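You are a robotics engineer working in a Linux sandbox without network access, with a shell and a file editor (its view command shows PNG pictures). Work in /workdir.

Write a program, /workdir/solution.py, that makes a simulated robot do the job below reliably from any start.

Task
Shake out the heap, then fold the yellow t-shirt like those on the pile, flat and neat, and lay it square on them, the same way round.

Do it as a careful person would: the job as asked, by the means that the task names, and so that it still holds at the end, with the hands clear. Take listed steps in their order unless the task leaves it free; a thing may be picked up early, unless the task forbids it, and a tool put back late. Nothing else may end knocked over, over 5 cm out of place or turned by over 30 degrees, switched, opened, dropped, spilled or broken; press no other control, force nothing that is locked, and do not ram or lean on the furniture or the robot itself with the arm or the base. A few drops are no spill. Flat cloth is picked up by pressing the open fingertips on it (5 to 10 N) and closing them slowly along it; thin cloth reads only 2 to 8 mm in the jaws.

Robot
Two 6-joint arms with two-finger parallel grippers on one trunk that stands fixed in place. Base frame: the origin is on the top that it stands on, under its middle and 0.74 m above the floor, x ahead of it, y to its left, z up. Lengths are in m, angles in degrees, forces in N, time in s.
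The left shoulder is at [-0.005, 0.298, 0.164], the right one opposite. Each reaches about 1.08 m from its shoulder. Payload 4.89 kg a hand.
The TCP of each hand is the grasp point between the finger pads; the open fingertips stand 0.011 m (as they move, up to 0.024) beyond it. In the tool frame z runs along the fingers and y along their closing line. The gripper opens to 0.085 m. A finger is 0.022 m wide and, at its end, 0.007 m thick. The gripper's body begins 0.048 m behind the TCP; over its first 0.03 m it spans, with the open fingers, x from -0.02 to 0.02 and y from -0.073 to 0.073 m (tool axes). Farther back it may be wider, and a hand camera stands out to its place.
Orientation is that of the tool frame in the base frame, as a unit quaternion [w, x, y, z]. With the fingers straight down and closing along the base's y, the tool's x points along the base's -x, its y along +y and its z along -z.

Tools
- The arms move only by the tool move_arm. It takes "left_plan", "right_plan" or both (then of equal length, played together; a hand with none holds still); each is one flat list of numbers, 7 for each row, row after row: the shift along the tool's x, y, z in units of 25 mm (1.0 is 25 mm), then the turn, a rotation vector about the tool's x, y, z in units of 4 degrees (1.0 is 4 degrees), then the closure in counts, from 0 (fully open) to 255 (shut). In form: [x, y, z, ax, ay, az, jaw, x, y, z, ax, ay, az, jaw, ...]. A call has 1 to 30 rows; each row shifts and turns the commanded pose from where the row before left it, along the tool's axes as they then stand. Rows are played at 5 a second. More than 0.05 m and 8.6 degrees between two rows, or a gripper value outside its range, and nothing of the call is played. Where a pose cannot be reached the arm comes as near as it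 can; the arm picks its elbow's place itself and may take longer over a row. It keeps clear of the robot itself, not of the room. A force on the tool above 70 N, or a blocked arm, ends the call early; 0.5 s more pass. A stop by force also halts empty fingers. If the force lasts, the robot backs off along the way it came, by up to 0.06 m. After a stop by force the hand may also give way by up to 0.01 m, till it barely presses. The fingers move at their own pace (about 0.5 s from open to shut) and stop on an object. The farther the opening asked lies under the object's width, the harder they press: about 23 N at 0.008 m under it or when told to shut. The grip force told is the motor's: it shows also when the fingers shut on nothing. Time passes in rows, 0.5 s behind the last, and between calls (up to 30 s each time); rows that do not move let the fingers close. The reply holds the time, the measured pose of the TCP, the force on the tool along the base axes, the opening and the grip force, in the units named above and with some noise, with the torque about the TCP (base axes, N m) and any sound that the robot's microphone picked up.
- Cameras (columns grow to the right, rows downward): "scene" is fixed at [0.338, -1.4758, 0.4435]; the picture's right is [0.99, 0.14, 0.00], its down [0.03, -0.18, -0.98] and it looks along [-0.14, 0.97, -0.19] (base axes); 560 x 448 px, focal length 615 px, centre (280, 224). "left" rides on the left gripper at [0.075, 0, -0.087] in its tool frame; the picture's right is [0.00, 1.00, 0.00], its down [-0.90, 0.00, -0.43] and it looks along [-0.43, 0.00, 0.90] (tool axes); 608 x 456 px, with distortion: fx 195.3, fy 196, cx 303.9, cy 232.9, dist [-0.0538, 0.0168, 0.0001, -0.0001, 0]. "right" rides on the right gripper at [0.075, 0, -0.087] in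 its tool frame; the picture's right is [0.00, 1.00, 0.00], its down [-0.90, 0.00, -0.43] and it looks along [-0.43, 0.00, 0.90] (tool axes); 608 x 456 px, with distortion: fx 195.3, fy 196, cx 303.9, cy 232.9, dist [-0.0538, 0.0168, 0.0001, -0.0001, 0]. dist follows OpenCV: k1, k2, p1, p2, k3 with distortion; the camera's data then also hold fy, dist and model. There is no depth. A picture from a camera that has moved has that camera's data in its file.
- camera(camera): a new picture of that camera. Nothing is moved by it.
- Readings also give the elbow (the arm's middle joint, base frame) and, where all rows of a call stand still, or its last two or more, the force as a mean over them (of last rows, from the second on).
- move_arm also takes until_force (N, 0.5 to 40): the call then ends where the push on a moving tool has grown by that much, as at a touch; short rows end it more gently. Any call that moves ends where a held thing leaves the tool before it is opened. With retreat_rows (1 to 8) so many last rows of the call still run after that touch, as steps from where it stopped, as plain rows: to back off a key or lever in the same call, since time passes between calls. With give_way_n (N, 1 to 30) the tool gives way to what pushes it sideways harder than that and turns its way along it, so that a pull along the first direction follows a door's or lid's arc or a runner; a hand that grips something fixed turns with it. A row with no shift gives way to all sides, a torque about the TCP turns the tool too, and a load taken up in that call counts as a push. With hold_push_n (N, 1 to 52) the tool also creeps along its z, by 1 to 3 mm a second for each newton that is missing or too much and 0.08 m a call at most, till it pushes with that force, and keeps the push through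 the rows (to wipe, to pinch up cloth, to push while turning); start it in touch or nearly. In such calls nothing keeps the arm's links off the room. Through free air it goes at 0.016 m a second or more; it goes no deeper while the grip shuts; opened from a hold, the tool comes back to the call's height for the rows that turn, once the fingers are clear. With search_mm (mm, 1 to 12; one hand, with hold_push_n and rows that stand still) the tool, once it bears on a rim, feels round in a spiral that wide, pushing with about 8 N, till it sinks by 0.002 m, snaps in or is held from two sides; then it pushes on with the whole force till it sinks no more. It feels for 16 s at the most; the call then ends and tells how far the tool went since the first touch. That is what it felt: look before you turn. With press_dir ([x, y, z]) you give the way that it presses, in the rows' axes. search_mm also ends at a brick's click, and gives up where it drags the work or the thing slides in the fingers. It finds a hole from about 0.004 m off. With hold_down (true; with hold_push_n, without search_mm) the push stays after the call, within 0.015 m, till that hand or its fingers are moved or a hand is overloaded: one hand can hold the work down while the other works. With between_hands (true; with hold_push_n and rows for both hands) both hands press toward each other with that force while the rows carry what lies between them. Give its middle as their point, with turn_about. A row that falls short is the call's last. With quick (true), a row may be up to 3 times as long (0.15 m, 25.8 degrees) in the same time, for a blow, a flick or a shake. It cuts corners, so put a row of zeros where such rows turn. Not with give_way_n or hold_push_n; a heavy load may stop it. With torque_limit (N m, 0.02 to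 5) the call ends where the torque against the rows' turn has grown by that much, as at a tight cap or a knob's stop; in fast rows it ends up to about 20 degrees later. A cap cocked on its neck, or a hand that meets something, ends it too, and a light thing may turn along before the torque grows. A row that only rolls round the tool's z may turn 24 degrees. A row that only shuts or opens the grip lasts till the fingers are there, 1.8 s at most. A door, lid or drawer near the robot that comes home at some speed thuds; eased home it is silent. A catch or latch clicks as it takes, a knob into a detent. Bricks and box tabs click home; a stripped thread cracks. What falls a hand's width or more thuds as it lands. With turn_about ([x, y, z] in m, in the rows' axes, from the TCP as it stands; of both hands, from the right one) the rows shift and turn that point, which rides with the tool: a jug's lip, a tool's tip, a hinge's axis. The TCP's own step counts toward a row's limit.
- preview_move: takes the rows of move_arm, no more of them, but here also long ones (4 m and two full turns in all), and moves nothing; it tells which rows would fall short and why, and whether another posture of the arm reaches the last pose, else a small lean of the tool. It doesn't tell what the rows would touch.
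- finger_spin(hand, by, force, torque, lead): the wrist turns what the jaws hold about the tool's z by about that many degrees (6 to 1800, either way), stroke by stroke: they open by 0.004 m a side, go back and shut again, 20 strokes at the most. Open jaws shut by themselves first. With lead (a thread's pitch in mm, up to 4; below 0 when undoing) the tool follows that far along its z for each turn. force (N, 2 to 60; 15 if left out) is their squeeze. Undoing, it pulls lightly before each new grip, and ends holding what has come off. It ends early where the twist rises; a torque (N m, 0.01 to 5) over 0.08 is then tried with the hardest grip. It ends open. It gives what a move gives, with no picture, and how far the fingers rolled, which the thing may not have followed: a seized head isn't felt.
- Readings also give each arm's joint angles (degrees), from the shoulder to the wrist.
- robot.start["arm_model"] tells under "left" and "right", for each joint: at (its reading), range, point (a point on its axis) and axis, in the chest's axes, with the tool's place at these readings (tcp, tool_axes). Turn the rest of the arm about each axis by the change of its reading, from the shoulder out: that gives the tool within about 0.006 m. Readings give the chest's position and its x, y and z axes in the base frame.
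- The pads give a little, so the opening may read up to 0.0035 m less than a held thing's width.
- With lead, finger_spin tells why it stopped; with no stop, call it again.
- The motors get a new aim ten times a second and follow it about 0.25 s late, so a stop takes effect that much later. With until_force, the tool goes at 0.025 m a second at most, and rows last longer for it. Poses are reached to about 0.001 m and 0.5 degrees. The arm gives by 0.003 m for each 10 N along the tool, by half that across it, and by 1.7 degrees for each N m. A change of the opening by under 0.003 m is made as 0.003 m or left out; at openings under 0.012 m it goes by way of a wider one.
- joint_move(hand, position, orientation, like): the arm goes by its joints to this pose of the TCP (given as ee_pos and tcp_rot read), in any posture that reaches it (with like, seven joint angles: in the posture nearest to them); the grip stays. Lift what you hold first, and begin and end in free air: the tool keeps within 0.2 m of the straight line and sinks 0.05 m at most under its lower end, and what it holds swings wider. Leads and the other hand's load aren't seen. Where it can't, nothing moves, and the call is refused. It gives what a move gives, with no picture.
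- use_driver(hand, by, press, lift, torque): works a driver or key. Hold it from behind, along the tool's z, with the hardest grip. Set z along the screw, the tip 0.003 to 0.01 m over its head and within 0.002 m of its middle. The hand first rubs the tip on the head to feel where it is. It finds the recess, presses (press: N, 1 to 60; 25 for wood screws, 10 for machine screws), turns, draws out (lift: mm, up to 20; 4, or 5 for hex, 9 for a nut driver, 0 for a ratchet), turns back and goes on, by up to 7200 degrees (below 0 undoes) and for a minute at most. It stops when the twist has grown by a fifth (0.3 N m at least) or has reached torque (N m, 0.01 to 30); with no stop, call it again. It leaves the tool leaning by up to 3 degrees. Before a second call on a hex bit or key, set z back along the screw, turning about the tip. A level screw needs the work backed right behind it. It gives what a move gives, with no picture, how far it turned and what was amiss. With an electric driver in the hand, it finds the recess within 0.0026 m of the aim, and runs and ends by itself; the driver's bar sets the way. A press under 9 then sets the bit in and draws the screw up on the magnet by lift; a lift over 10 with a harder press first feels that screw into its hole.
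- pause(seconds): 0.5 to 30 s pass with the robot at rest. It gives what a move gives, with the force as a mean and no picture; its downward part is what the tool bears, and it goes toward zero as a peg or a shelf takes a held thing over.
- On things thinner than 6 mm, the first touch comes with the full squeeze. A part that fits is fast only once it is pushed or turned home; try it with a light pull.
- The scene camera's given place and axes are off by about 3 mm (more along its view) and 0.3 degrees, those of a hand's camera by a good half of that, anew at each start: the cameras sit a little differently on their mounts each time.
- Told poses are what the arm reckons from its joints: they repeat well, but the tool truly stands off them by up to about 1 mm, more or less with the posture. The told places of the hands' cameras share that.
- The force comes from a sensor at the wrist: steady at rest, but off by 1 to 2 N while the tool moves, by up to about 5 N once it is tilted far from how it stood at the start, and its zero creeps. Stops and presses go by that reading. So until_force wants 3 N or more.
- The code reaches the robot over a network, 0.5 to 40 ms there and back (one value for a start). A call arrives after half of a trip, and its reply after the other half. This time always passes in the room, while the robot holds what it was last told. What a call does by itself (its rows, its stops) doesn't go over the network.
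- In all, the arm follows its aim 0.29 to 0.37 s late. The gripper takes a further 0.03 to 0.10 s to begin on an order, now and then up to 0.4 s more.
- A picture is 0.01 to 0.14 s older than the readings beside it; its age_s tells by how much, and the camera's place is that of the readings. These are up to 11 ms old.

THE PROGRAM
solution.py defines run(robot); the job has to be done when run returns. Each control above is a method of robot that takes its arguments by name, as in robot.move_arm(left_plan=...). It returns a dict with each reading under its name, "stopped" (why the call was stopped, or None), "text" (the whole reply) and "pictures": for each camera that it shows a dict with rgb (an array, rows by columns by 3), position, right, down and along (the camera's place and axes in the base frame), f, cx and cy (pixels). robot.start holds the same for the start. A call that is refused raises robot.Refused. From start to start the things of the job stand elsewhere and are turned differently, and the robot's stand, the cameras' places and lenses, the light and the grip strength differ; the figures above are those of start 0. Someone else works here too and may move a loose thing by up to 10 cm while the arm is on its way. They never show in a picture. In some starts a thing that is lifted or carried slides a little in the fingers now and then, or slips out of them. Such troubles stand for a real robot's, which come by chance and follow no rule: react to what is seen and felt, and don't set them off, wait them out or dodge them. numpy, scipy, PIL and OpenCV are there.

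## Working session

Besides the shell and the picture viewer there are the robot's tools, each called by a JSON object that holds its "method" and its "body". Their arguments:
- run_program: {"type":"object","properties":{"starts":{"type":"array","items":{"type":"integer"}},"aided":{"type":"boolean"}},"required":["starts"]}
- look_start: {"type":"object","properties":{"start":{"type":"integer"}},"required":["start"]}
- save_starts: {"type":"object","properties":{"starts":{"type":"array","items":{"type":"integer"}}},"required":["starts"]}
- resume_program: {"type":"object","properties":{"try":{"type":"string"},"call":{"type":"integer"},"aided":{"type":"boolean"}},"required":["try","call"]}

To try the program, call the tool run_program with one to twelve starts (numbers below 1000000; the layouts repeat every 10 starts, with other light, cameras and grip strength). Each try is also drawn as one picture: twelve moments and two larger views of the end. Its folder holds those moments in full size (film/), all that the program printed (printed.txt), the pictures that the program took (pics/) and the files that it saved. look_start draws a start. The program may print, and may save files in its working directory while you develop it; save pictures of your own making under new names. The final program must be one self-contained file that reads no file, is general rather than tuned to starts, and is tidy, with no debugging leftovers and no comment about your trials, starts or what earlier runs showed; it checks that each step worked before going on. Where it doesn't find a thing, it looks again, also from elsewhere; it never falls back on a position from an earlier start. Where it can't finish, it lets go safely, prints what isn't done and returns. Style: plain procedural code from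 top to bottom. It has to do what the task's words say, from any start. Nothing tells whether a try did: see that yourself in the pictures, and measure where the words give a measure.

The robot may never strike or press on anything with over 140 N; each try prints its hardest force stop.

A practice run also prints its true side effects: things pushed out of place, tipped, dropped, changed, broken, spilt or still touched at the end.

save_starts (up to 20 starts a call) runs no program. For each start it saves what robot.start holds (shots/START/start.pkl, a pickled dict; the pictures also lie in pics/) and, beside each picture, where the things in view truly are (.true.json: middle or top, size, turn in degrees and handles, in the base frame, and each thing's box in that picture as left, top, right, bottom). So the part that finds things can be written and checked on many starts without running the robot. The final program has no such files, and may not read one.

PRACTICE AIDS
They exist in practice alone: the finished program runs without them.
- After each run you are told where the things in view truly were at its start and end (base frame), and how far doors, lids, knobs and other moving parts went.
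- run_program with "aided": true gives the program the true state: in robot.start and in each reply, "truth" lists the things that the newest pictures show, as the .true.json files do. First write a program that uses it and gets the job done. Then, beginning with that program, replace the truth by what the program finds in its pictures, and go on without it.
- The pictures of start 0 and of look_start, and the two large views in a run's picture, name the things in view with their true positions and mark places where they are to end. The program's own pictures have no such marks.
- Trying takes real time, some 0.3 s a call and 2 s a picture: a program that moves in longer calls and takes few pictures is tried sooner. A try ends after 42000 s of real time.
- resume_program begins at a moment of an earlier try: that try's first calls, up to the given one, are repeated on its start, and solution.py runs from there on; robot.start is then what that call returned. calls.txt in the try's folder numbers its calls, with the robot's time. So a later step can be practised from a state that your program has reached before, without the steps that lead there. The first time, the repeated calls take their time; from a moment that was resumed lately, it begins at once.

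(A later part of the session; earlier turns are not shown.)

```bash
cd /workdir/dev; cat cloth.py; cat rend.py; cat geo.py; cat sheet1.py
```

```text
"""Offline XPBD t-shirt."""
import numpy as np, cv2
from scipy.spatial import Delaunay
from jit import Jit, aligned
HALF=dict(neck=(0.052,0.0),sh=(0.135,0.035),st=(0.238,0.115),sb=(0.183,0.19),ap=(0.152,0.175),hem=(0.153,0.405))
def seg(a,b,h):
    a,b=np.array(a),np.array(b); n=max(1,int(round(np.linalg.norm(b-a)/h))); return [a+(b-a)*i/n for i in range(n)]
def inside(poly,P):
    c=(np.array(poly)*1000).astype(np.float32); return np.array([cv2.pointPolygonTest(c,(float(p[0]*1000),float(p[1]*1000)),True)/1000 for p in P])
def mesh(h,T=HALF):
    m=lambda p:(-p[0],p[1]); V=[];F=[];side=[];idx={};bd=set()
    nx=int(round(2*T['hem'][0]/h)); hx=2*T['hem'][0]/nx; ny=int(round((T['hem'][1]-T['ap'][1])/h)); hy=(T['hem'][1]-T['ap'][1])/ny
    for sd,depth in((1,0.052),(-1,0.015)):
        ks=['neck','sh','st','sb','ap','hem']; ring=[T[k] for k in ks]+[m(T[k]) for k in ks[::-1]]; B=[];sew=[]
        for i in range(11):
            s=seg(ring[i],ring[i+1],h); op=i in(2,5,8); B+=s; sew+=[True]+[not op]*(len(s)-1)
        t=np.linspace(0,np.pi,200); arc=np.c_[-T['neck'][0]*np.cos(t),depth*np.sin(t)**1.2]; L=np.r_[0,np.cumsum(np.linalg.norm(np.diff(arc,axis=0),axis=1))]
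        n=int(round(L[-1]/h)); B+=[arc[np.searchsorted(L,L[-1]*i/n)] for i in range(n)]; sew+=[True]+[False]*(n-1)
        G=np.array([(-T['hem'][0]+i*hx,T['hem'][1]-j*hy) for i in range(-12,nx+13) for j in range(60)]); G=G[inside(B,G)>0.5*h]
        P=np.r_[np.array(B),G]; jit=np.random.RandomState(sd+5).randn(*P.shape)*1e-6
        tri=Delaunay(P+jit).simplices; tri=tri[inside(B,P[tri].mean(1))>0.001]
        a=np.cross(np.c_[P[tri[:,1]]-P[tri[:,0]],np.zeros(len(tri))],np.c_[P[tri[:,2]]-P[tri[:,0]],np.zeros(len(tri))])[:,2]
        tri=np.where((a*sd<0)[:,None],tri[:,::-1],tri); ids=[]
        for i,p in enumerate(P):
            s=i<len(B) and sew[i]; key=(i,) if s else (sd,i)
            if key not in idx: idx[key]=len(V); V.append((p[0],p[1],0 if s else sd))
            ids.append(idx[key])
        ids=np.array(ids); F+=list(ids[tri]); side+=[sd]*len(tri)
        for i in range(len(B)): bd.add(tuple(sorted((ids[i],ids[(i+1)%len(B)]))))
    return np.array(V),np.array(F),np.array(side),bd
SRC='''
def zero():
    g_broads=0
    g_narrows=0
    g_since=0
    g_np=0
    g_age=0
    g_shift=0.0
    g_worst=0.0

def broad():
    vm=0.0
    for i in range(N):
        vm+=V[i]
    vm=vm/N
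    for i in range(N):
        XB[i]=X[i]
        DV[i]=(V[i]-vm)*HOR
    g_age=0
    for i in range(HS):
        HEAD[i]=-1
    g_nee=0
    for e in range(NE):
        a=EA[e]
        b=EB[e]
        p=X[a]
        q=X[b]
        dv=(DV[a]+DV[b])*0.5
        lo=min(p,q)+min(dv,0.0)
        hi=max(p,q)+max(dv,0.0)
        LO[e]=lo
        HI[e]=hi
        ED[e]=dv
        u=q-p
        uu=1.0/dot(u,u)
        EI[e]=uu
        c=(lo+hi)*0.5*ICELL
        ix=int(c.x)
        iy=int(c.y)
        iz=int(c.z)
        for dx in range(ix-1,ix+2):
            for dy in range(iy-1,iy+2):
                for dz in range(iz-1,iz+2):
                    f=HEAD[(dx&31)*1024+(dy&31)*32+(dz&31)]
                    while f>=0:
                        t=max(max(lo-HI[f],LO[f]-hi),0.0)
                        if dot(t,t)<RB2:
                            c1=EA[f]
                            d1=EB[f]
                            if c1!=a and c1!=b and d1!=a and d1!=b:
                                if g_nee<MAXP:
                                    EE1[g_nee]=e
                                    EE2[g_nee]=f
                                    g_nee+=1
                        f=NEXT[f]
        k=(ix&31)*1024+(iy&31)*32+(iz&31)
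        NEXT[e]=HEAD[k]
        HEAD[k]=e
    n=0
    for k in range(g_nee):
        e=EE1[k]
        f=EE2[k]
        u=X[EB[e]]-X[EA[e]]
        v=X[EB[f]]-X[EA[f]]
        dv=(ED[e]-ED[f])*0.5
        w=X[EA[e]]-X[EA[f]]+dv
        uv=dot(u,v)
        ar=uv*EI[f]
        br=dot(v,w)*EI[f]
        sa=uv*EI[e]
        sb=dot(u,w)*EI[e]
        s=min(max((sa*br-sb)/(1.0001-sa*ar),0.0),1.0)
        r=min(max(ar*s+br,0.0),1.0)
        t=w+u*min(max(sa*r-sb,0.0),1.0)-v*r
        r=RB+sqrt(dot(dv,dv))
        EE1[n]=e
        EE2[n]=f
        n+=int(min(max((r*r-dot(t,t))*1e12,0.0),1.0))
    g_nee=n
    for i in range(HS):
        HEAD[i]=-1
    for i in range(N):
        c=(X[i]+DV[i]*0.5)*ICELL
        k=(int(c.x)&31)*1024+(int(c.y)&31)*32+(int(c.z)&31)
        NEXT[i]=HEAD[k]
        HEAD[k]=i
    g_nvt=0
    for e in range(NT):
        a=TA[e]
        b=TB[e]
        c1=TC[e]
        dv=(DV[a]+DV[b]+DV[c1])*0.3333
        lo=min(min(X[a],X[b]),X[c1])+min(dv,0.0)
        hi=max(max(X[a],X[b]),X[c1])+max(dv,0.0)
        u=cross(X[b]-X[a],X[c1]-X[a])
        u=u*rsqrt(dot(u,u)+1e-20)
        c=(lo-RB)*ICELL
        t=(hi+RB)*ICELL
        for dx in range(int(c.x),int(t.x)+1):
            for dy in range(int(c.y),int(t.y)+1):
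                for dz in range(int(c.z),int(t.z)+1):
                    f=HEAD[(dx&31)*1024+(dy&31)*32+(dz&31)]
                    while f>=0:
                        w=max(max(lo-X[f]-max(DV[f],0.0),X[f]+min(DV[f],0.0)-hi),0.0)
                        if dot(w,w)<RB2 and f!=a and f!=b and f!=c1 and abs(dot(u,X[f]-X[a]))<RB+abs(dot(u,DV[f]-dv)) and g_nvt<MAXP:
                            VT1[g_nvt]=f
                            VT2[g_nvt]=e
                            g_nvt+=1
                        f=NEXT[f]
    g_broads+=1

def narrow():
    for i in range(N):
        XN[i]=X[i]
        VN[i]=0.0
    for e in range(NT):
        p=X[TA[e]]
        u=X[TB[e]]-p
        v=X[TC[e]]-p
        n=cross(u,v)
        l=1.0/(dot(n,n)+1e-16)
        G1[e]=cross(v,n)*l
        G2[e]=cross(n,u)*l
        n=n*sqrt(l)
        TN[e]=n
        VN[TA[e]]=n
        VN[TB[e]]=n
        VN[TC[e]]=n
    g_nc=0
    for k in range(g_nvt):
        i=VT1[k]
        e=VT2[k]
        w=X[i]-X[TA[e]]
        n=TN[e]
        d=dot(w,n)
        if abs(d)<RN:
            s=dot(w,G1[e])
            r=dot(w,G2[e])
            if min(min(s,r),1.0-s-r)>-0.08 and g_nc<MAXC:
                if d<0.0:
                    n=-n
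                q=1.0-s-r
                w=R0[i]-R0[TA[e]]*q-R0[TB[e]]*s-R0[TC[e]]*r
                C0[g_nc]=i
                C1[g_nc]=TA[e]
                C2[g_nc]=TB[e]
                C3[g_nc]=TC[e]
                CW[g_nc*4]=1.0
                CW[g_nc*4+1]=-q
                CW[g_nc*4+2]=-s
                CW[g_nc*4+3]=-r
                CN[g_nc]=n
                CD[g_nc]=min(D,sqrt(dot(w,w)))
                CI[g_nc]=1.0/(1.0+q*q+s*s+r*r)
                g_nc+=1
    for k in range(g_nee):
        a=EA[EE1[k]]
        b=EB[EE1[k]]
        c=EA[EE2[k]]
        e=EB[EE2[k]]
        u=X[b]-X[a]
        v=X[e]-X[c]
        w=X[a]-X[c]
        n=cross(u,v)
        l=dot(n,n)
        d=dot(w,n)
        if d*d<RN2*l and l>PAR:
            l=1.0/l
            w=cross(n,w)*l
            s=-dot(v,w)
            r=-dot(u,w)
            if min(min(s,r),min(1.0-s,1.0-r))>0.0 and g_nc<MAXC:
                n=n*sqrt(l)
                if d<0.0:
                    n=-n
                w=R0[a]*(1.0-s)+R0[b]*s-R0[c]*(1.0-r)-R0[e]*r
                C0[g_nc]=a
                C1[g_nc]=b
                C2[g_nc]=c
                C3[g_nc]=e
                CW[g_nc*4]=1.0-s
                CW[g_nc*4+1]=s
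                CW[g_nc*4+2]=r-1.0
                CW[g_nc*4+3]=-r
                CN[g_nc]=n
                CD[g_nc]=min(D,sqrt(dot(w,w)))
                CI[g_nc]=1.0/(2.0-2.0*s*(1.0-s)-2.0*r*(1.0-r))
                g_nc+=1
    g_narrows+=1

def contacts(frac:float,mu:float):
    g_worst=0.0
    for k in range(g_nc):
        a=C0[k]
        b=C1[k]
        c=C2[k]
        e=C3[k]
        w=CW4[k]
        w0=w.x
        w1=w.y
        w2=w.z
        w3=w.w
        r=X[a]*w0+X[b]*w1+X[c]*w2+X[e]*w3
        n=CN[k]
        d=CD[k]*frac-dot(r,n)
        if d>0.0:
            g_worst=max(g_worst,d-CD[k]*(frac-0.5))
            t=r-(P[a]*w0+P[b]*w1+P[c]*w2+P[e]*w3)
            t=t-n*dot(t,n)
            t=(n*d-t*min(1.0,mu*d*rsqrt(dot(t,t)+1e-20)))*CI[k]
            X[a]+=t*w0
            X[b]+=t*w1
            X[c]+=t*w2
            X[e]+=t*w3

def ground():
    for i in range(N):
        p=X[i]
        if p.z<0.06:
            d=HD-p.z
            n=UP[0]
            mu=MUT
            w=p-BOX[0]
            q=vec(dot(w,BOX[1]),dot(w,BOX[2]),w.z)
            q=q-min(max(q,-BOX[3]),BOX[3])
            l=dot(q,q)
            if l<BR2:
                l=sqrt(l)+1e-9
                if BR-l>d:
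                    d=BR-l
                    n=(BOX[1]*q.x+BOX[2]*q.y+n*q.z)/l
                    mu=MUP
            if d>0.0:
                t=p-P[i]
                t=t-n*dot(t,n)
                X[i]=p+n*d-t*min(1.0,mu*d*rsqrt(dot(t,t)+1e-20))
        if p.x>0.698:
            X[i]=X[i]-vec(p.x-0.698,0.0,0.0)

def pins(f:float):
    for k in range(g_np):
        w=PW[k]
        a=PA[k]
        b=PB[k]
        c=PC[k]
        d=(PT0[k]+(PT1[k]-PT0[k])*f-X[a]*w.x-X[b]*w.y-X[c]*w.z)
        d=d*min(1.0,PINMAX*rsqrt(dot(d,d)+1e-20))/dot(w,w)
        X[a]+=d*w.x
        X[b]+=d*w.y
        X[c]+=d*w.z
        PF[k]+=d

def frame(steps:int,npin:int,force:int):
    g_np=npin
    if force>0:
        g_broads=0
        g_narrows=0
        broad()
        narrow()
    for k in range(npin):
        PF[k]=0.0
    for it in range(steps):
        for i in range(N):
            v=V[i]
            d=dot(v,VN[i])
            v=v*DAMP-VN[i]*(d*(DRAG1+DRAG2*abs(d)))+ACC[i]
            v=v*min(1.0,VMAX*rsqrt(dot(v,v)+1e-20))
            P[i]=X[i]
            X[i]+=v
        pins((it+1.0)/steps)
        for k in range(NB):
            a=B0[k]
            b=B1[k]
            c=B2[k]
            e=B3[k]
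            w=BK[k]
            w0=w.x
            w1=w.y
            w2=w.z
            w3=w.w
            d=X[a]*w0+X[b]*w1+X[c]*w2+X[e]*w3
            d=(d+(d-P[a]*w0-P[b]*w1-P[c]*w2-P[e]*w3)*BDAMP)*BS[k]
            X[a]-=d*w0
            X[b]-=d*w1
            X[c]-=d*w2
            X[e]-=d*w3
        for k in range(NE):
            a=EA[k]
            b=EB[k]
            v=X[b]-X[a]
            d=1.0-EL[k]/sqrt(dot(v,v)+1e-12)
            v=v*(max(d,0.0)*EK[k]+min(d,0.0)*KCOMP+0.15*(max(d-0.1,0.0)+max(min(d+0.1,0.0),-0.5)))
            X[a]+=v
            X[b]-=v
        pins((it+1.0)/steps)
        for e in range(REPS):
            for k in range(NS):
                a=SA[k]
                b=SB[k]
                v=X[b]-X[a]
                v=v*max(0.6-SL[k]*rsqrt(dot(v,v)+1e-12),0.0)
                X[a]+=v
                X[b]-=v
            pins((it+1.0)/steps)
        for i in range(N):
            v=X[i]-P[i]
            X[i]=P[i]+v*min(1.0,VMAX*rsqrt(dot(v,v)+1e-20))
        contacts(1.0,MUC)
        ground()
        k=0
        while g_worst>0.0 and k<6:
            contacts(0.7,0.0)
            ground()
            k+=1
        m=0.0
        c0=0.0
        for i in range(N):
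            V[i]=X[i]-P[i]
            v=X[i]-XN[i]
            c0+=v
            v=v-g_shift
            m=max(m,v*v)
        g_shift=c0/N
        g_since+=1
        g_age+=1
        if m.x+m.y+m.z>MN2 or g_since>30:
            g_since=0
            g_shift=0.0
            c0=0.0
            for i in range(N):
                c0+=X[i]-XB[i]
            c0=c0/N
            m=0.0
            f=min(g_age/HOR,1.0)
            for i in range(N):
                v=X[i]-XB[i]-c0-DV[i]*f
                m=max(m,dot(v,v))
            if m>MB2:
                broad()
            narrow()
    STAT[0]=g_nc
    STAT[1]=g_nee
    STAT[2]=g_nvt
    STAT[3]=g_broads
    STAT[4]=g_narrows

def crossings():
    for e in range(NE):
        LO[e]=min(X[EA[e]],X[EB[e]])
        HI[e]=max(X[EA[e]],X[EB[e]])
    cnt=0
    for t in range(NT):
        a=TA[t]
        b=TB[t]
        c=TC[t]
        lo=min(min(X[a],X[b]),X[c])
        hi=max(max(X[a],X[b]),X[c])
        for e in range(NE):
            w=max(max(lo-HI[e],LO[e]-hi),0.0)
            if dot(w,w)<1e-12:
                i=EA[e]
                j=EB[e]
                if i!=a and i!=b and i!=c and j!=a and j!=b and j!=c:
                    u=X[b]-X[a]
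                    v=X[c]-X[a]
                    n=cross(u,v)
                    d0=dot(X[i]-X[a],n)
                    d1=dot(X[j]-X[a],n)
                    if d0*d1<0.0:
                        w=X[i]+(X[j]-X[i])*(d0/(d0-d1))-X[a]
                        s=dot(w,cross(v,n))/dot(n,n)
                        r=dot(w,cross(n,u))/dot(n,n)
                        if min(min(s,r),1.0-s-r)>0.0:
                            cnt+=1
                            STAT[6]=t
                            STAT[7]=e
    STAT[5]=cnt
'''
class Cloth:
    def __init__(s,h=0.016,dt=0.0005,D=0.002,B=1.2e-5,mut=0.5,muc=0.4,mup=0.45,kwarp=600.,kbias=25.,damp=0.8,drag=1.5,T=HALF,reps=2,kcomp=6.):
        V,F,side,bd=mesh(h,T); s.uv=V[:,:2]; s.sd=V[:,2]; s.F=F; s.side=side; s.dt=dt; s.D=D; N=s.N=len(V); s.m=m=0.08/N; s.T=T
        E={}
        for t,f in enumerate(F):
            for k in range(3): E.setdefault(tuple(sorted((f[k],f[(k+1)%3]))),[]).append((t,f[(k+2)%3]))
        rs=np.random.RandomState(0); keys=list(E); keys=[keys[i] for i in rs.permutation(len(keys))]; s.E=np.array(keys)
        e=dict(N=N,NE=len(keys),NT=len(F),HS=32768,MAXP=400000,MAXC=80000)
        def f4(n,a=None):
            x=aligned((n,4),np.float32)
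            if a is not None: x[:,:np.shape(a)[1]]=a
            return x
        def f1(a): x=aligned((len(a),),np.float32); x[:]=a; return x
        def i1(a): x=aligned((len(a),),np.int32); x[:]=a; return x
        for k in 'X P V XB XN VN ACC DV'.split(): e[k]=f4(N)
        e['R0']=f4(N,V*[1,1,D/2]); d=s.uv[s.E[:,0]]-s.uv[s.E[:,1]]; L=np.linalg.norm(d,axis=1)
        ks=np.where((np.abs(d).min(1)<0.2*L)|np.array([k in bd for k in keys]),kwarp,kbias)
        e.update(EA=i1(s.E[:,0]),EB=i1(s.E[:,1]),EL=f1(L),EK=f1(1/(2+m/(ks*dt*dt))),LO=f4(len(L)),ED=f4(len(L)),EI=f1(np.zeros(len(L))),HI=f4(len(L)),NEXT=i1(np.zeros(len(L))),HEAD=i1(np.zeros(32768)))
        st=(ks==kwarp).nonzero()[0][::-1]; e.update(REPS=reps,NS=len(st),SA=i1(s.E[st,0]),SB=i1(s.E[st,1]),SL=f1(0.6*L[st]*1.003))
        BI=[];BK=[];BS=[]; cot=lambda a,b:(a@b)/abs(a[0]*b[1]-a[1]*b[0]); bdamp=4.0
        for k in keys:
            for sd in(1,-1):
                o=[v for t,v in E[k] if side[t]==sd]
                if len(o)!=2: continue
                x0,x1,x2,x3=s.uv[[k[0],k[1],o[0],o[1]]]; e0=x1-x0
                c01,c02,c03,c04=cot(e0,x2-x0),cot(e0,x3-x0),cot(-e0,x2-x1),cot(-e0,x3-x1)
                K=np.array([c03+c04,c01+c02,-c01-c03,-c02-c04]); A=(abs(e0[0]*(x2-x0)[1]-e0[1]*(x2-x0)[0])+abs(e0[0]*(x3-x0)[1]-e0[1]*(x3-x0)[0]))/2
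                BI.append((k[0],k[1],o[0],o[1])); BK.append(K); BS.append(1/((1+bdamp)*K@K+m/(B/A*dt*dt)))
        BI=np.array(BI); e.update(NB=len(BI),BK=f4(len(BI),BK),BS=f1(BS),BDAMP=bdamp,**{'B%d'%i:i1(BI[:,i]) for i in range(4)})
        e.update(TA=i1(F[:,0]),TB=i1(F[:,1]),TC=i1(F[:,2]),G1=f4(len(F)),G2=f4(len(F)),TN=f4(len(F)),STAT=i1(np.zeros(8)))
        for k in 'EE1 EE2 VT1 VT2'.split(): e[k]=i1(np.zeros(400000))
        for k in 'C0 C1 C2 C3'.split(): e[k]=i1(np.zeros(80000))
        e.update(CW4=f4(80000),CN=f4(80000),CD=f1(np.zeros(80000)),CI=f1(np.zeros(80000))); e['CW']=e['CW4'].reshape(-1)
        for k in 'PW PT0 PT1 PF'.split(): e[k]=f4(400)
        for k in 'PA PB PC'.split(): e[k]=i1(np.zeros(400))
        RN=D+0.0012; RB=RN+0.003; s.br=0.028
        e.update(KCOMP=1/(2+m/(kcomp*dt*dt)),D=D,HD=D/2,RN=RN,RN2=RN*RN,RB=RB,RB2=RB*RB,MN2=0.0018**2,MB2=0.005**2,HOR=0.03/dt,ICELL=1/(1.25*h+RB),PAR=(0.1*h*h)**2,MUT=mut,MUC=muc,MUP=mup,BR=s.br,BR2=s.br**2,PINMAX=0.001,
                 DAMP=1-damp*dt,DRAG1=drag*dt,DRAG2=1.5,VMAX=1.3*dt,UP=f4(1,[[0,0,1]]),BOX=f4(4,[[9,9,0],[1,0,0],[0,1,0],[0,0,0]]))
        s.e=e; s.j=Jit(SRC,e)
        s.X=e['X'][:,:3]; s.V=e['V'][:,:3]; s.g=-9.81*dt*dt; e['ACC'][:,2]=s.g; s.dirty=1; s.still=0
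    def set(s,X): s.X[:]=X; s.V[:]=0; s.dirty=1; s.still=0
    def flat(s,x,y,yaw=0,up=1):
        c,n=np.cos(np.radians(yaw)),np.sin(np.radians(yaw)); a=0.2-s.uv[:,1]; b=s.uv[:,0]*up
        s.set(np.c_[x+a*c-b*n,y+a*n+b*c,s.D*(1.05+0.51*s.sd*up)])
    def pile(s,x,y,yaw,size=(0.21,0.172,0.042)):
        c,n=np.cos(np.radians(yaw)),np.sin(np.radians(yaw)); s.e['BOX'][:,:3]=[[x,y,0],[c,n,0],[-n,c,0],[size[0]/2-s.br,size[1]/2-s.br,size[2]+s.D/2-s.br]]
    def step(s,T,pins=None):
        """pins: (tri ids, weights, from, to). Returns the mean force on each pin."""
        e=s.e; n=0
        if pins is not None and len(pins[0]):
            t,w,a,b=pins; n=len(t); e['PA'][:n],e['PB'][:n],e['PC'][:n]=s.F[t].T; e['PW'][:n,:3]=w; e['PT0'][:n,:3]=a; e['PT1'][:n,:3]=b
        k=int(round(T/s.dt)); s.j('frame',k,n,s.dirty); s.dirty=0
        return -e['PF'][:n,:3]*s.m/s.dt**2/k
    def cast(s,o,d):
        """All hits of a line: (t, tri, weights)."""
        A=s.X[s.F].astype(float); u=A[:,1]-A[:,0]; v=A[:,2]-A[:,0]; p=np.cross(d,v); det=(u*p).sum(1); det[np.abs(det)<1e-12]=1e-12
        w=o-A[:,0]; a=(w*p).sum(1)/det; q=np.cross(w,u); b=q@d/det; t=(v*q).sum(1)/det
        k=np.nonzero((a>=0)&(b>=0)&(a+b<=1))[0]; k=k[np.argsort(t[k])]
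        return t[k],k,np.c_[1-a[k]-b[k],a[k],b[k]]
    def crossings(s): s.j('crossings'); return int(s.e['STAT'][5])
    def near(s,u,v,sd=1): return int(np.argmin(np.hypot(s.uv[:,0]-u,s.uv[:,1]-v)+(s.sd==-sd)))
import numpy as np, cv2
from jit import Jit, aligned
from vis import project, ray
W,H=608,456
E=dict(S=aligned((20000,4),np.float32),FA=aligned((40000,),np.int32),FB=aligned((40000,),np.int32),FC=aligned((40000,),np.int32),ZB=aligned((W*H,),np.float32),ID=aligned((W*H,),np.int32),BA=aligned((W*H,4),np.float32),W=W,H=H)
J=Jit('''
def draw(n:int):
    for t in range(n):
        a=S[FA[t]]
        b=S[FB[t]]
        c=S[FC[t]]
        lo=min(min(a,b),c)
        hi=max(max(a,b),c)
        if lo.z>0.0:
            u=b-a
            v=c-a
            det=u.x*v.y-u.y*v.x
            if abs(det)>1e-6:
                det=1.0/det
                for y in range(int(max(lo.y+1.0,0.0)),int(min(hi.y,H-1.0))+1):
                    for x in range(int(max(lo.x+1.0,0.0)),int(min(hi.x,W-1.0))+1):
                        px=x-a.x
                        py=y-a.y
                        s=(px*v.y-py*v.x)*det
                        r=(py*u.x-px*u.y)*det
                        if min(min(s,r),1.0-s-r)>=-0.0001:
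                            z=a.z+u.z*s+v.z*r
                            k=y*W+x
                            if z>ZB[k]:
                                ZB[k]=z
                                ID[k]=t
                                BA[k]=vec((1.0-s-r)*a.z,s*b.z,r*c.z)/z
''',E)
def raster(pic,X,F):
    z=(X-pic['position'])@pic['along']; uv=project(pic,X); d=X-pic['position']
    ok=(z>0.015)&(np.linalg.norm(d,axis=1)<2.6*z)
    E['S'][:len(X),:3]=np.c_[uv,np.where(ok,1/np.maximum(z,1e-3),-1)]; n=len(F); E['FA'][:n],E['FB'][:n],E['FC'][:n]=F.T; E['ZB'][:]=0; E['ID'][:]=-1
    J('draw',n); return E['ID'].reshape(H,W).copy(),E['BA'].reshape(H,W,4)[...,:3].copy(),E['ZB'].reshape(H,W).copy()
YEL=np.array([188,148,48.]); 
def texture(uv,front,T):
    u,v=uv[:,0],uv[:,1]; c=np.tile(YEL,(len(u),1)); w=0.006*np.sin(u*2*np.pi/0.07); pr=front&(np.abs(u)<0.0765)&(v>0.129+w)&(v<0.209)
    c[pr]=(190,75,45); c[pr&(v>0.155+w)]=(215,208,200); c[pr&(v>0.185+w)]=(60,85,125)
    dp=np.where(front,0.052,0.015); q=np.hypot(u/0.066,v/(dp+0.014)); c[np.abs(q-1)<0.035]*=0.75; c[np.abs(v-T['hem'][1]+0.015)<0.0012]*=0.8
    return c
def normals(X,F):
    n=np.cross(X[F[:,1]]-X[F[:,0]],X[F[:,2]]-X[F[:,0]]); return n/(np.linalg.norm(n,axis=1,keepdims=True)+1e-12)
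def tube(a,b,r,n=10,m=5):
    a,b=np.array(a,float),np.array(b,float); d=b-a; d/=np.linalg.norm(d)+1e-9; u=np.cross(d,[0.3,0.5,0.81]); u/=np.linalg.norm(u); v=np.cross(d,u); t=np.arange(n)*2*np.pi/n; ring=np.cos(t)[:,None]*u+np.sin(t)[:,None]*v
    X=np.concatenate([a+ring*0]+[a+(b-a)*k/m+ring*r for k in range(m+1)]+[b+ring*0]); F=[]
    for k in range(m+2):
        for i in range(n): j=(i+1)%n; F+=[(k*n+i,k*n+j,k*n+n+i),(k*n+j,k*n+n+j,k*n+n+i)]
    return X,np.array(F)
_R={}
def render(pic,cl,pile=None,tubes=(),rng=None,X=None):
    X=[np.array(cl.X if X is None else X,float)]; F=[cl.F]; UV=[cl.uv]; col=[np.zeros((len(cl.F),3))]; nc=len(cl.F); n=cl.N
    if pile is not None:
        x,y,yaw=pile; c,s=np.cos(np.radians(yaw)),np.sin(np.radians(yaw)); nu,nv=21,23
        U,Vv=np.meshgrid(np.r_[-0.086,np.linspace(-0.084,0.084,nu-2),0.086],np.r_[0,np.linspace(0,1,nv-2),1],indexing='ij')
        top=np.where(np.abs(U)<0.052,0.015*np.sqrt(np.maximum(1-(U/0.052)**2,0)),(np.abs(U)-0.052)*0.42); Vv=top+(0.208-top)*Vv
        Z=np.zeros((nu,nv)); Z[1:-1,1:-1]=0.042; a=0.104-Vv
        X.append(np.c_[(x+a*c-U*s).ravel(),(y+a*s+U*c).ravel(),Z.ravel()]); UV.append(np.c_[U.ravel(),Vv.ravel()]); I=np.arange(nu*nv).reshape(nu,nv)+n
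        f=np.r_[np.c_[I[:-1,:-1].ravel(),I[1:,:-1].ravel(),I[:-1,1:].ravel()],np.c_[I[1:,:-1].ravel(),I[1:,1:].ravel(),I[:-1,1:].ravel()]]; F.append(f); col.append(np.zeros((len(f),3))); n+=nu*nv; nc+=len(f)
    for a,b,r,c in tubes:
        x,f=tube(a,b,r); X.append(x); F.append(f+n); UV.append(np.zeros((len(x),2))); col.append(np.tile(c,(len(f),1))); n+=len(x)
    X=np.concatenate(X); F=np.concatenate(F); UV=np.concatenate(UV); col=np.concatenate(col); side=np.r_[cl.side,np.ones(len(F)-len(cl.side))]
    ID,BA,IZ=raster(pic,X,F); key=(pic['f'],pic['cx'],pic['cy'],'dist' in pic)
    if key not in _R: _R[key]=ray(dict(pic,right=np.array([1.,0,0]),down=np.array([0,1.,0]),along=np.array([0,0,1.])),np.stack(np.meshgrid(np.arange(W),np.arange(H)),-1)).astype(np.float32)
    d=_R[key]@np.array([pic['right'],pic['down'],pic['along']],np.float32); o=pic['position']
    t=np.where(d[...,2]<-1e-3,-o[2]/np.minimum(d[...,2],-1e-3),9); P=o+d*t[...,None]; img=np.full((H,W,3),(200,196,198),np.float32)
    tab=(t<9)&(P[...,0]<0.7)&(P[...,0]>-0.095)&(P[...,1]>-0.48)&(P[...,1]<1.05); img[tab]=(132,134,132); img[(t<9)&(P[...,1]<-0.5)&(P[...,0]<0.6)]=(40,50,80)
    m=ID>=0; i=ID[m]; b=BA[m]; fn=normals(X,F); vn=np.zeros((2,len(X),3))
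    for k in range(3): np.add.at(vn,((side>0).astype(int),F[:,k]),fn)
    N=(vn[(side[i]>0).astype(int)[:,None],F[i]]*b[...,None]).sum(1); N/=np.linalg.norm(N,axis=1,keepdims=True)+1e-9
    outer=(fn[i]*d[m]).sum(1)<0; N*=np.where(outer,1,-1)[:,None]
    c=col[i]; k=i<nc; c[k]=texture((UV[F[i[k]]]*b[k][...,None]).sum(1),(side[i[k]]>0)&(outer[k]|(i[k]>=len(cl.F))),cl.T)
    img[m]=c*(0.45+0.6*np.clip(N@[0.2,0.35,0.91],0,1))[:,None]
    Z=np.where(m,1/np.maximum(IZ,1e-3),np.minimum(t,2)).astype(np.float32); ao=0
    for sx,sy in((2,0),(-2,0),(0,2),(0,-2)):
        g=np.abs(2*Z-np.roll(Z,(sx,sy),(0,1))-np.roll(Z,(-sx,-sy),(0,1))); dz=2*Z-np.roll(Z,(sx,sy),(0,1))-np.roll(Z,(-sx,-sy),(0,1)); ao=ao+np.clip(dz/0.01,0,1)*(dz<0.15)
    img*=(1-0.14*ao)[...,None]
    if rng is not None: img=cv2.GaussianBlur(img,(0,0),0.7)+rng.randn(H,W,1).astype(np.float32)*3
    return np.clip(img,0,255).astype(np.uint8)
def cam(pos,target,f=500,up=(0,0,1)):
    pos=np.array(pos,float); a=np.array(target)-pos; a/=np.linalg.norm(a); r=np.cross(a,up); r/=np.linalg.norm(r)
    return dict(position=pos,along=a,right=r,down=np.cross(a,r),f=f,cx=W/2,cy=H/2)
def top(x=0.33,y=0.0,f=1300): return cam((x,y,2.0),(x,y,0),f,(-1,0,0))
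import os; os.environ['OPENBLAS_NUM_THREADS']='1'
from arm import *
from scipy.spatial.transform import Rotation as Rot
import itertools,sys
from multiprocessing import Pool
def e(a): return np.array([np.cos(np.radians(a)),np.sin(np.radians(a)),0])
def tools(d,lean,flip,roll):
    """closing axis along d; fingers point back (against d) by lean (n,), and by roll along the ridge"""
    r=np.cross(d,UPV); R0=np.stack([flip*np.cross(d,-UPV),flip*d,-UPV],-1)
    return Rot.from_rotvec(np.radians(lean)[:,None]*-r).as_matrix()@Rot.from_rotvec(np.radians(roll)*d).as_matrix()@R0
def best(paths,d,lean,rolls=(0,-25,25)):
    out=[]
    opts=list(itertools.product((1,-1),rolls)); R=np.array([tools(d,lean,*o) for o in opts])
    for order in((0,1),(1,0)):
        A=[single(h,paths[i]-R[...,2]*0.024,R) for h,i in zip(('left','right'),order)]
        m=np.minimum(np.minimum(A[0][1].min(-1)[:,None],A[1][1].min(-1)[None])+0.02,apart(A[0][0][:,None,:,2:],RAD[2:],A[1][0][None,:,:,2:],RAD[2:]).min(-1))
        i,j=np.unravel_index(m.argmax(),m.shape); out.append((m[i,j],order,opts[i],opts[j]))
    return out
T=np.linspace(0,1,5)
def arc(a,b,k): return a+(b-a)*((1-np.cos(np.pi*T))/2)[:,None]+UPV*(k*np.linalg.norm(b-a)/2*np.sin(np.pi*T)+0.015*T)[:,None]
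POLY=np.array([(s*u,v) for u,v in[(0.052,0),(0.135,0.035),(0.19,0.075),(0.238,0.115),(0.183,0.19),(0.153,0.25),(0.153,0.33),(0.153,0.405),(0.07,0.405),(0,0.405)] for s in(1,-1)])
def score(a):
    th,x,y=a; c=np.array([x,y,0]); A=e(th); B=e(th+90); W=lambda u,v:c+A*(0.2-v)+B*u
    P=np.array([W(*p) for p in POLY])
    if P[:,0].max()>0.68 or P[:,1].min()<-0.46 or ((P[:,0]<0.27)&(P[:,1]>0.06)).any() or np.hypot(P[:,0]-0.06,P[:,1]+0.42).min()<0.1 or P[:,0].min()<0.07: return None
    L=45*np.clip(2*T-1,0,1); r=[]
    for s in(1,-1): r.append(max(best([arc(W(s*0.23,0.12),W(-s*0.03,0.12),0.8),arc(W(s*0.145,0.388),W(s*0.055,0.388),0.8)],-s*B,L,(0,))))
    r.append(max(best([arc(W(s*0.07,0.015),W(s*0.07,0.39),0.7) for s in(1,-1)],-A,L)))
    lay=best([np.array([W(s*0.13,0.04+dv)+UPV*z for dv,z in((0.42,0.38),(0.3,0.29),(0.2,0.19),(0.1,0.08),(0,0.01))]) for s in(1,-1)],A,np.array([0,0,10,30,45.]))
    return a,r,lay
if __name__=='__main__':
    G=[(th,x,y) for th in range(0,360,15) for x in np.arange(0.3,0.52,0.03) for y in np.arange(-0.24,0.3,0.04)]
    R=[r for r in Pool(2).map(score,G,20) if r]
    for th in range(0,360,15):
        rs=[r for r in R if r[0][0]==th]
        if not rs: continue
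        f=lambda r:min(min(o[0] for o in r[1]),max(r[2])[0]); b=max(rs,key=f)
        print(th,np.round(b[0][1:],2),'n>0.02: %d'%sum(f(r)>0.02 for r in rs),[(round(float(o[0]),3),o[1][0],o[2][1],o[3][1]) for o in b[1]],'lay',[round(float(o[0]),3) for o in b[2]])
from vis import *
import glob,sys
def tile(run,tag):
    fs=[f for f in sorted(glob.glob(f'../runs/{run}/snap_*_{tag}_*.pkl')) if 'scene' not in f]
    if not fs: return np.zeros((250,375,3),np.uint8)
    d=pickle.load(open(fs[0],'rb')); res=0.002
    im=topview(d['pic'],0.2,0.7,-0.42,0.33,z=0.004,res=res,grid=False)[:250,:375].copy()
    t=d['r'].get('shirt')
    if t:
        for p,n in zip(t['own_corners']+[t['neck']],['H0','H1','S0','S1','N']):
            c=(int((p[1]+0.42)/res),int((p[0]-0.2)/res)); cv2.circle(im,c,2,(255,0,255),-1); cv2.putText(im,n,(c[0]+3,c[1]),0,0.4,(255,0,255))
    cv2.putText(im,run[-2:]+tag,(3,12),0,0.45,(0,0,0))
    return im
rows=[np.concatenate([tile(f'006_start{k}',t) for t in ['c1flat','c2flat','c3flat','c4flat','c5flat']],1) for k in sys.argv[2:]]
save(sys.argv[1],np.concatenate(rows,0))
```

```bash
cd /workdir/dev; python sheet1.py /tmp/a.png 12 13 14 15 16 17; python sheet1.py /tmp/b.png 18 19 20 21 22 23; cat vis.py; ls ../runs/006_start12 ../runs/006_start12/*/ | head -120
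```

```text
import numpy as np, cv2, pickle, json
def load(f):
    if f.endswith('.pkl'):
        return pickle.load(open(f,'rb'))['pic']
    p=json.load(open(f[:-4]+'.json')); p={k:(np.array(v) if isinstance(v,list) else v) for k,v in p.items()}
    p['rgb']=cv2.imread(f)[:,:,::-1].copy(); return p
def project(pic,P):
    d=np.asarray(P,float)-pic['position']
    z=d@pic['along']; zz=np.where(z>1e-3,z,1e-3)
    x=d@pic['right']/zz; y=d@pic['down']/zz
    if 'dist' in pic:
        k1,k2,p1,p2,k3=pic['dist']; r2=np.minimum(x*x+y*y,6)
        k=1+k1*r2+k2*r2*r2
        x,y=x*k+2*p1*x*y+p2*(r2+2*x*x), y*k+p1*(r2+2*y*y)+2*p2*x*y
    return np.stack([x*pic['f']+pic['cx'], y*pic.get('fy',pic['f'])+pic['cy']],-1)
def ray(pic,uv):
    uv=np.asarray(uv,float)
    x0=(uv[...,0]-pic['cx'])/pic['f']; y0=(uv[...,1]-pic['cy'])/pic.get('fy',pic['f'])
    x,y=x0,y0
    if 'dist' in pic:
        k1,k2=pic['dist'][:2]
        for _ in range(12):
            r2=x*x+y*y; k=1+k1*r2+k2*r2*r2; x,y=x0/k,y0/k
    return x[...,None]*pic['right']+y[...,None]*pic['down']+pic['along']
def on_plane(pic,uv,z=0.0):
    d=ray(pic,uv); return pic['position']+d*((z-pic['position'][2])/d[...,2:3])
def topview(pic,x0=-0.1,x1=0.7,y0=-0.55,y1=0.65,z=0.0,res=0.0015,grid=True):
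    X,Y=np.meshgrid(np.arange(x0,x1,res),np.arange(y0,y1,res),indexing='ij')
    uv=project(pic,np.stack([X,Y,np.full_like(X,z)],-1)).astype(np.float32)
    im=cv2.remap(pic['rgb'],uv[...,0],uv[...,1],cv2.INTER_CUBIC)
    if grid:
        for x in np.arange(np.ceil(x0*10)/10,x1,0.1):
            cv2.putText(im,'%.1f'%x,(2,int((x-x0)/res)+4),0,0.4,(255,0,255))
            for y in np.arange(np.ceil(y0*10)/10,y1,0.1):
                cv2.circle(im,(int(round((y-y0)/res)),int(round((x-x0)/res))),1,(255,0,255),-1)
        for y in np.arange(np.ceil(y0*10)/10,y1,0.1):
            cv2.putText(im,'%.1f'%y,(int((y-y0)/res)-12,12),0,0.4,(255,0,255))
    return im
def save(f,im): cv2.imwrite(f,im[:,:,::-1])
../runs/006_start12:
calls.txt
film
film.png
pics
printed.txt
snap_001_heap_left.pkl
snap_002_hover_left.pkl
snap_003_shut_left.pkl
snap_004_c1hang_right.pkl
snap_005_c1hang_left.pkl
snap_006_c1hang_scene.pkl
snap_007_c1flat_right.pkl
snap_008_hover_right.pkl
snap_009_shut_right.pkl
snap_010_c2hang_left.pkl
snap_011_c2hang_right.pkl
snap_012_c2hang_scene.pkl
snap_013_c2flat_left.pkl
snap_014_hover_left.pkl
snap_015_shut_left.pkl
snap_016_c3hang_left.pkl
snap_017_c3hang_right.pkl
snap_018_c3hang_scene.pkl
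snap_019_c3flat_left.pkl
snap_020_c3flat_scene.pkl
snap_021_hover_left.pkl
snap_022_hover_right.pkl
snap_023_shut_left.pkl
snap_024_shut_right.pkl
snap_025_c4hang_left.pkl
snap_026_c4hang_right.pkl
snap_027_c4hang_scene.pkl
snap_028_c4flat_left.pkl
snap_029_c4flat_scene.pkl
snap_030_hover_left.pkl
snap_031_hover_right.pkl
snap_032_shut_left.pkl
snap_033_shut_right.pkl
snap_034_c5hang_left.pkl
snap_035_c5hang_right.pkl
snap_036_c5hang_scene.pkl
snap_037_c5flat_left.pkl
snap_038_c5flat_scene.pkl
solution.py

../runs/006_start12/film/:
00_0s.png
01_18s.png
02_24s.png
03_43s.png
04_59s.png
05_65s.png
06_75s.png
07_86s.png
08_100s.png
09_117s.png
10_128s.png
11_135s.png

../runs/006_start12/pics/:
000_left.json
000_left.png
000_right.json
000_right.png
000_scene.json
000_scene.png
002_left.json
002_left.png
005_left.json
005_left.png
008_left.json
008_left.png
011_right.json
011_right.png
012_left.json
012_left.png
013_scene.json
013_scene.png
018_right.json
018_right.png
021_right.json
021_right.png
025_right.json
025_right.png
027_left.json
027_left.png
028_right.json
028_right.png
029_scene.json
029_scene.png
031_left.json
031_left.png
034_left.json
034_left.png
038_left.json
038_left.png
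042_left.json
042_left.png
043_right.json
043_right.png
044_scene.json
044_scene.png
050_left.json
050_left.png
051_scene.json
051_scene.png
053_left.json
053_left.png
054_right.json
054_right.png
059_left.json
059_left.png
060_right.json
060_right.png
064_left.json
064_left.png
065_right.json
065_right.png
066_scene.json
```

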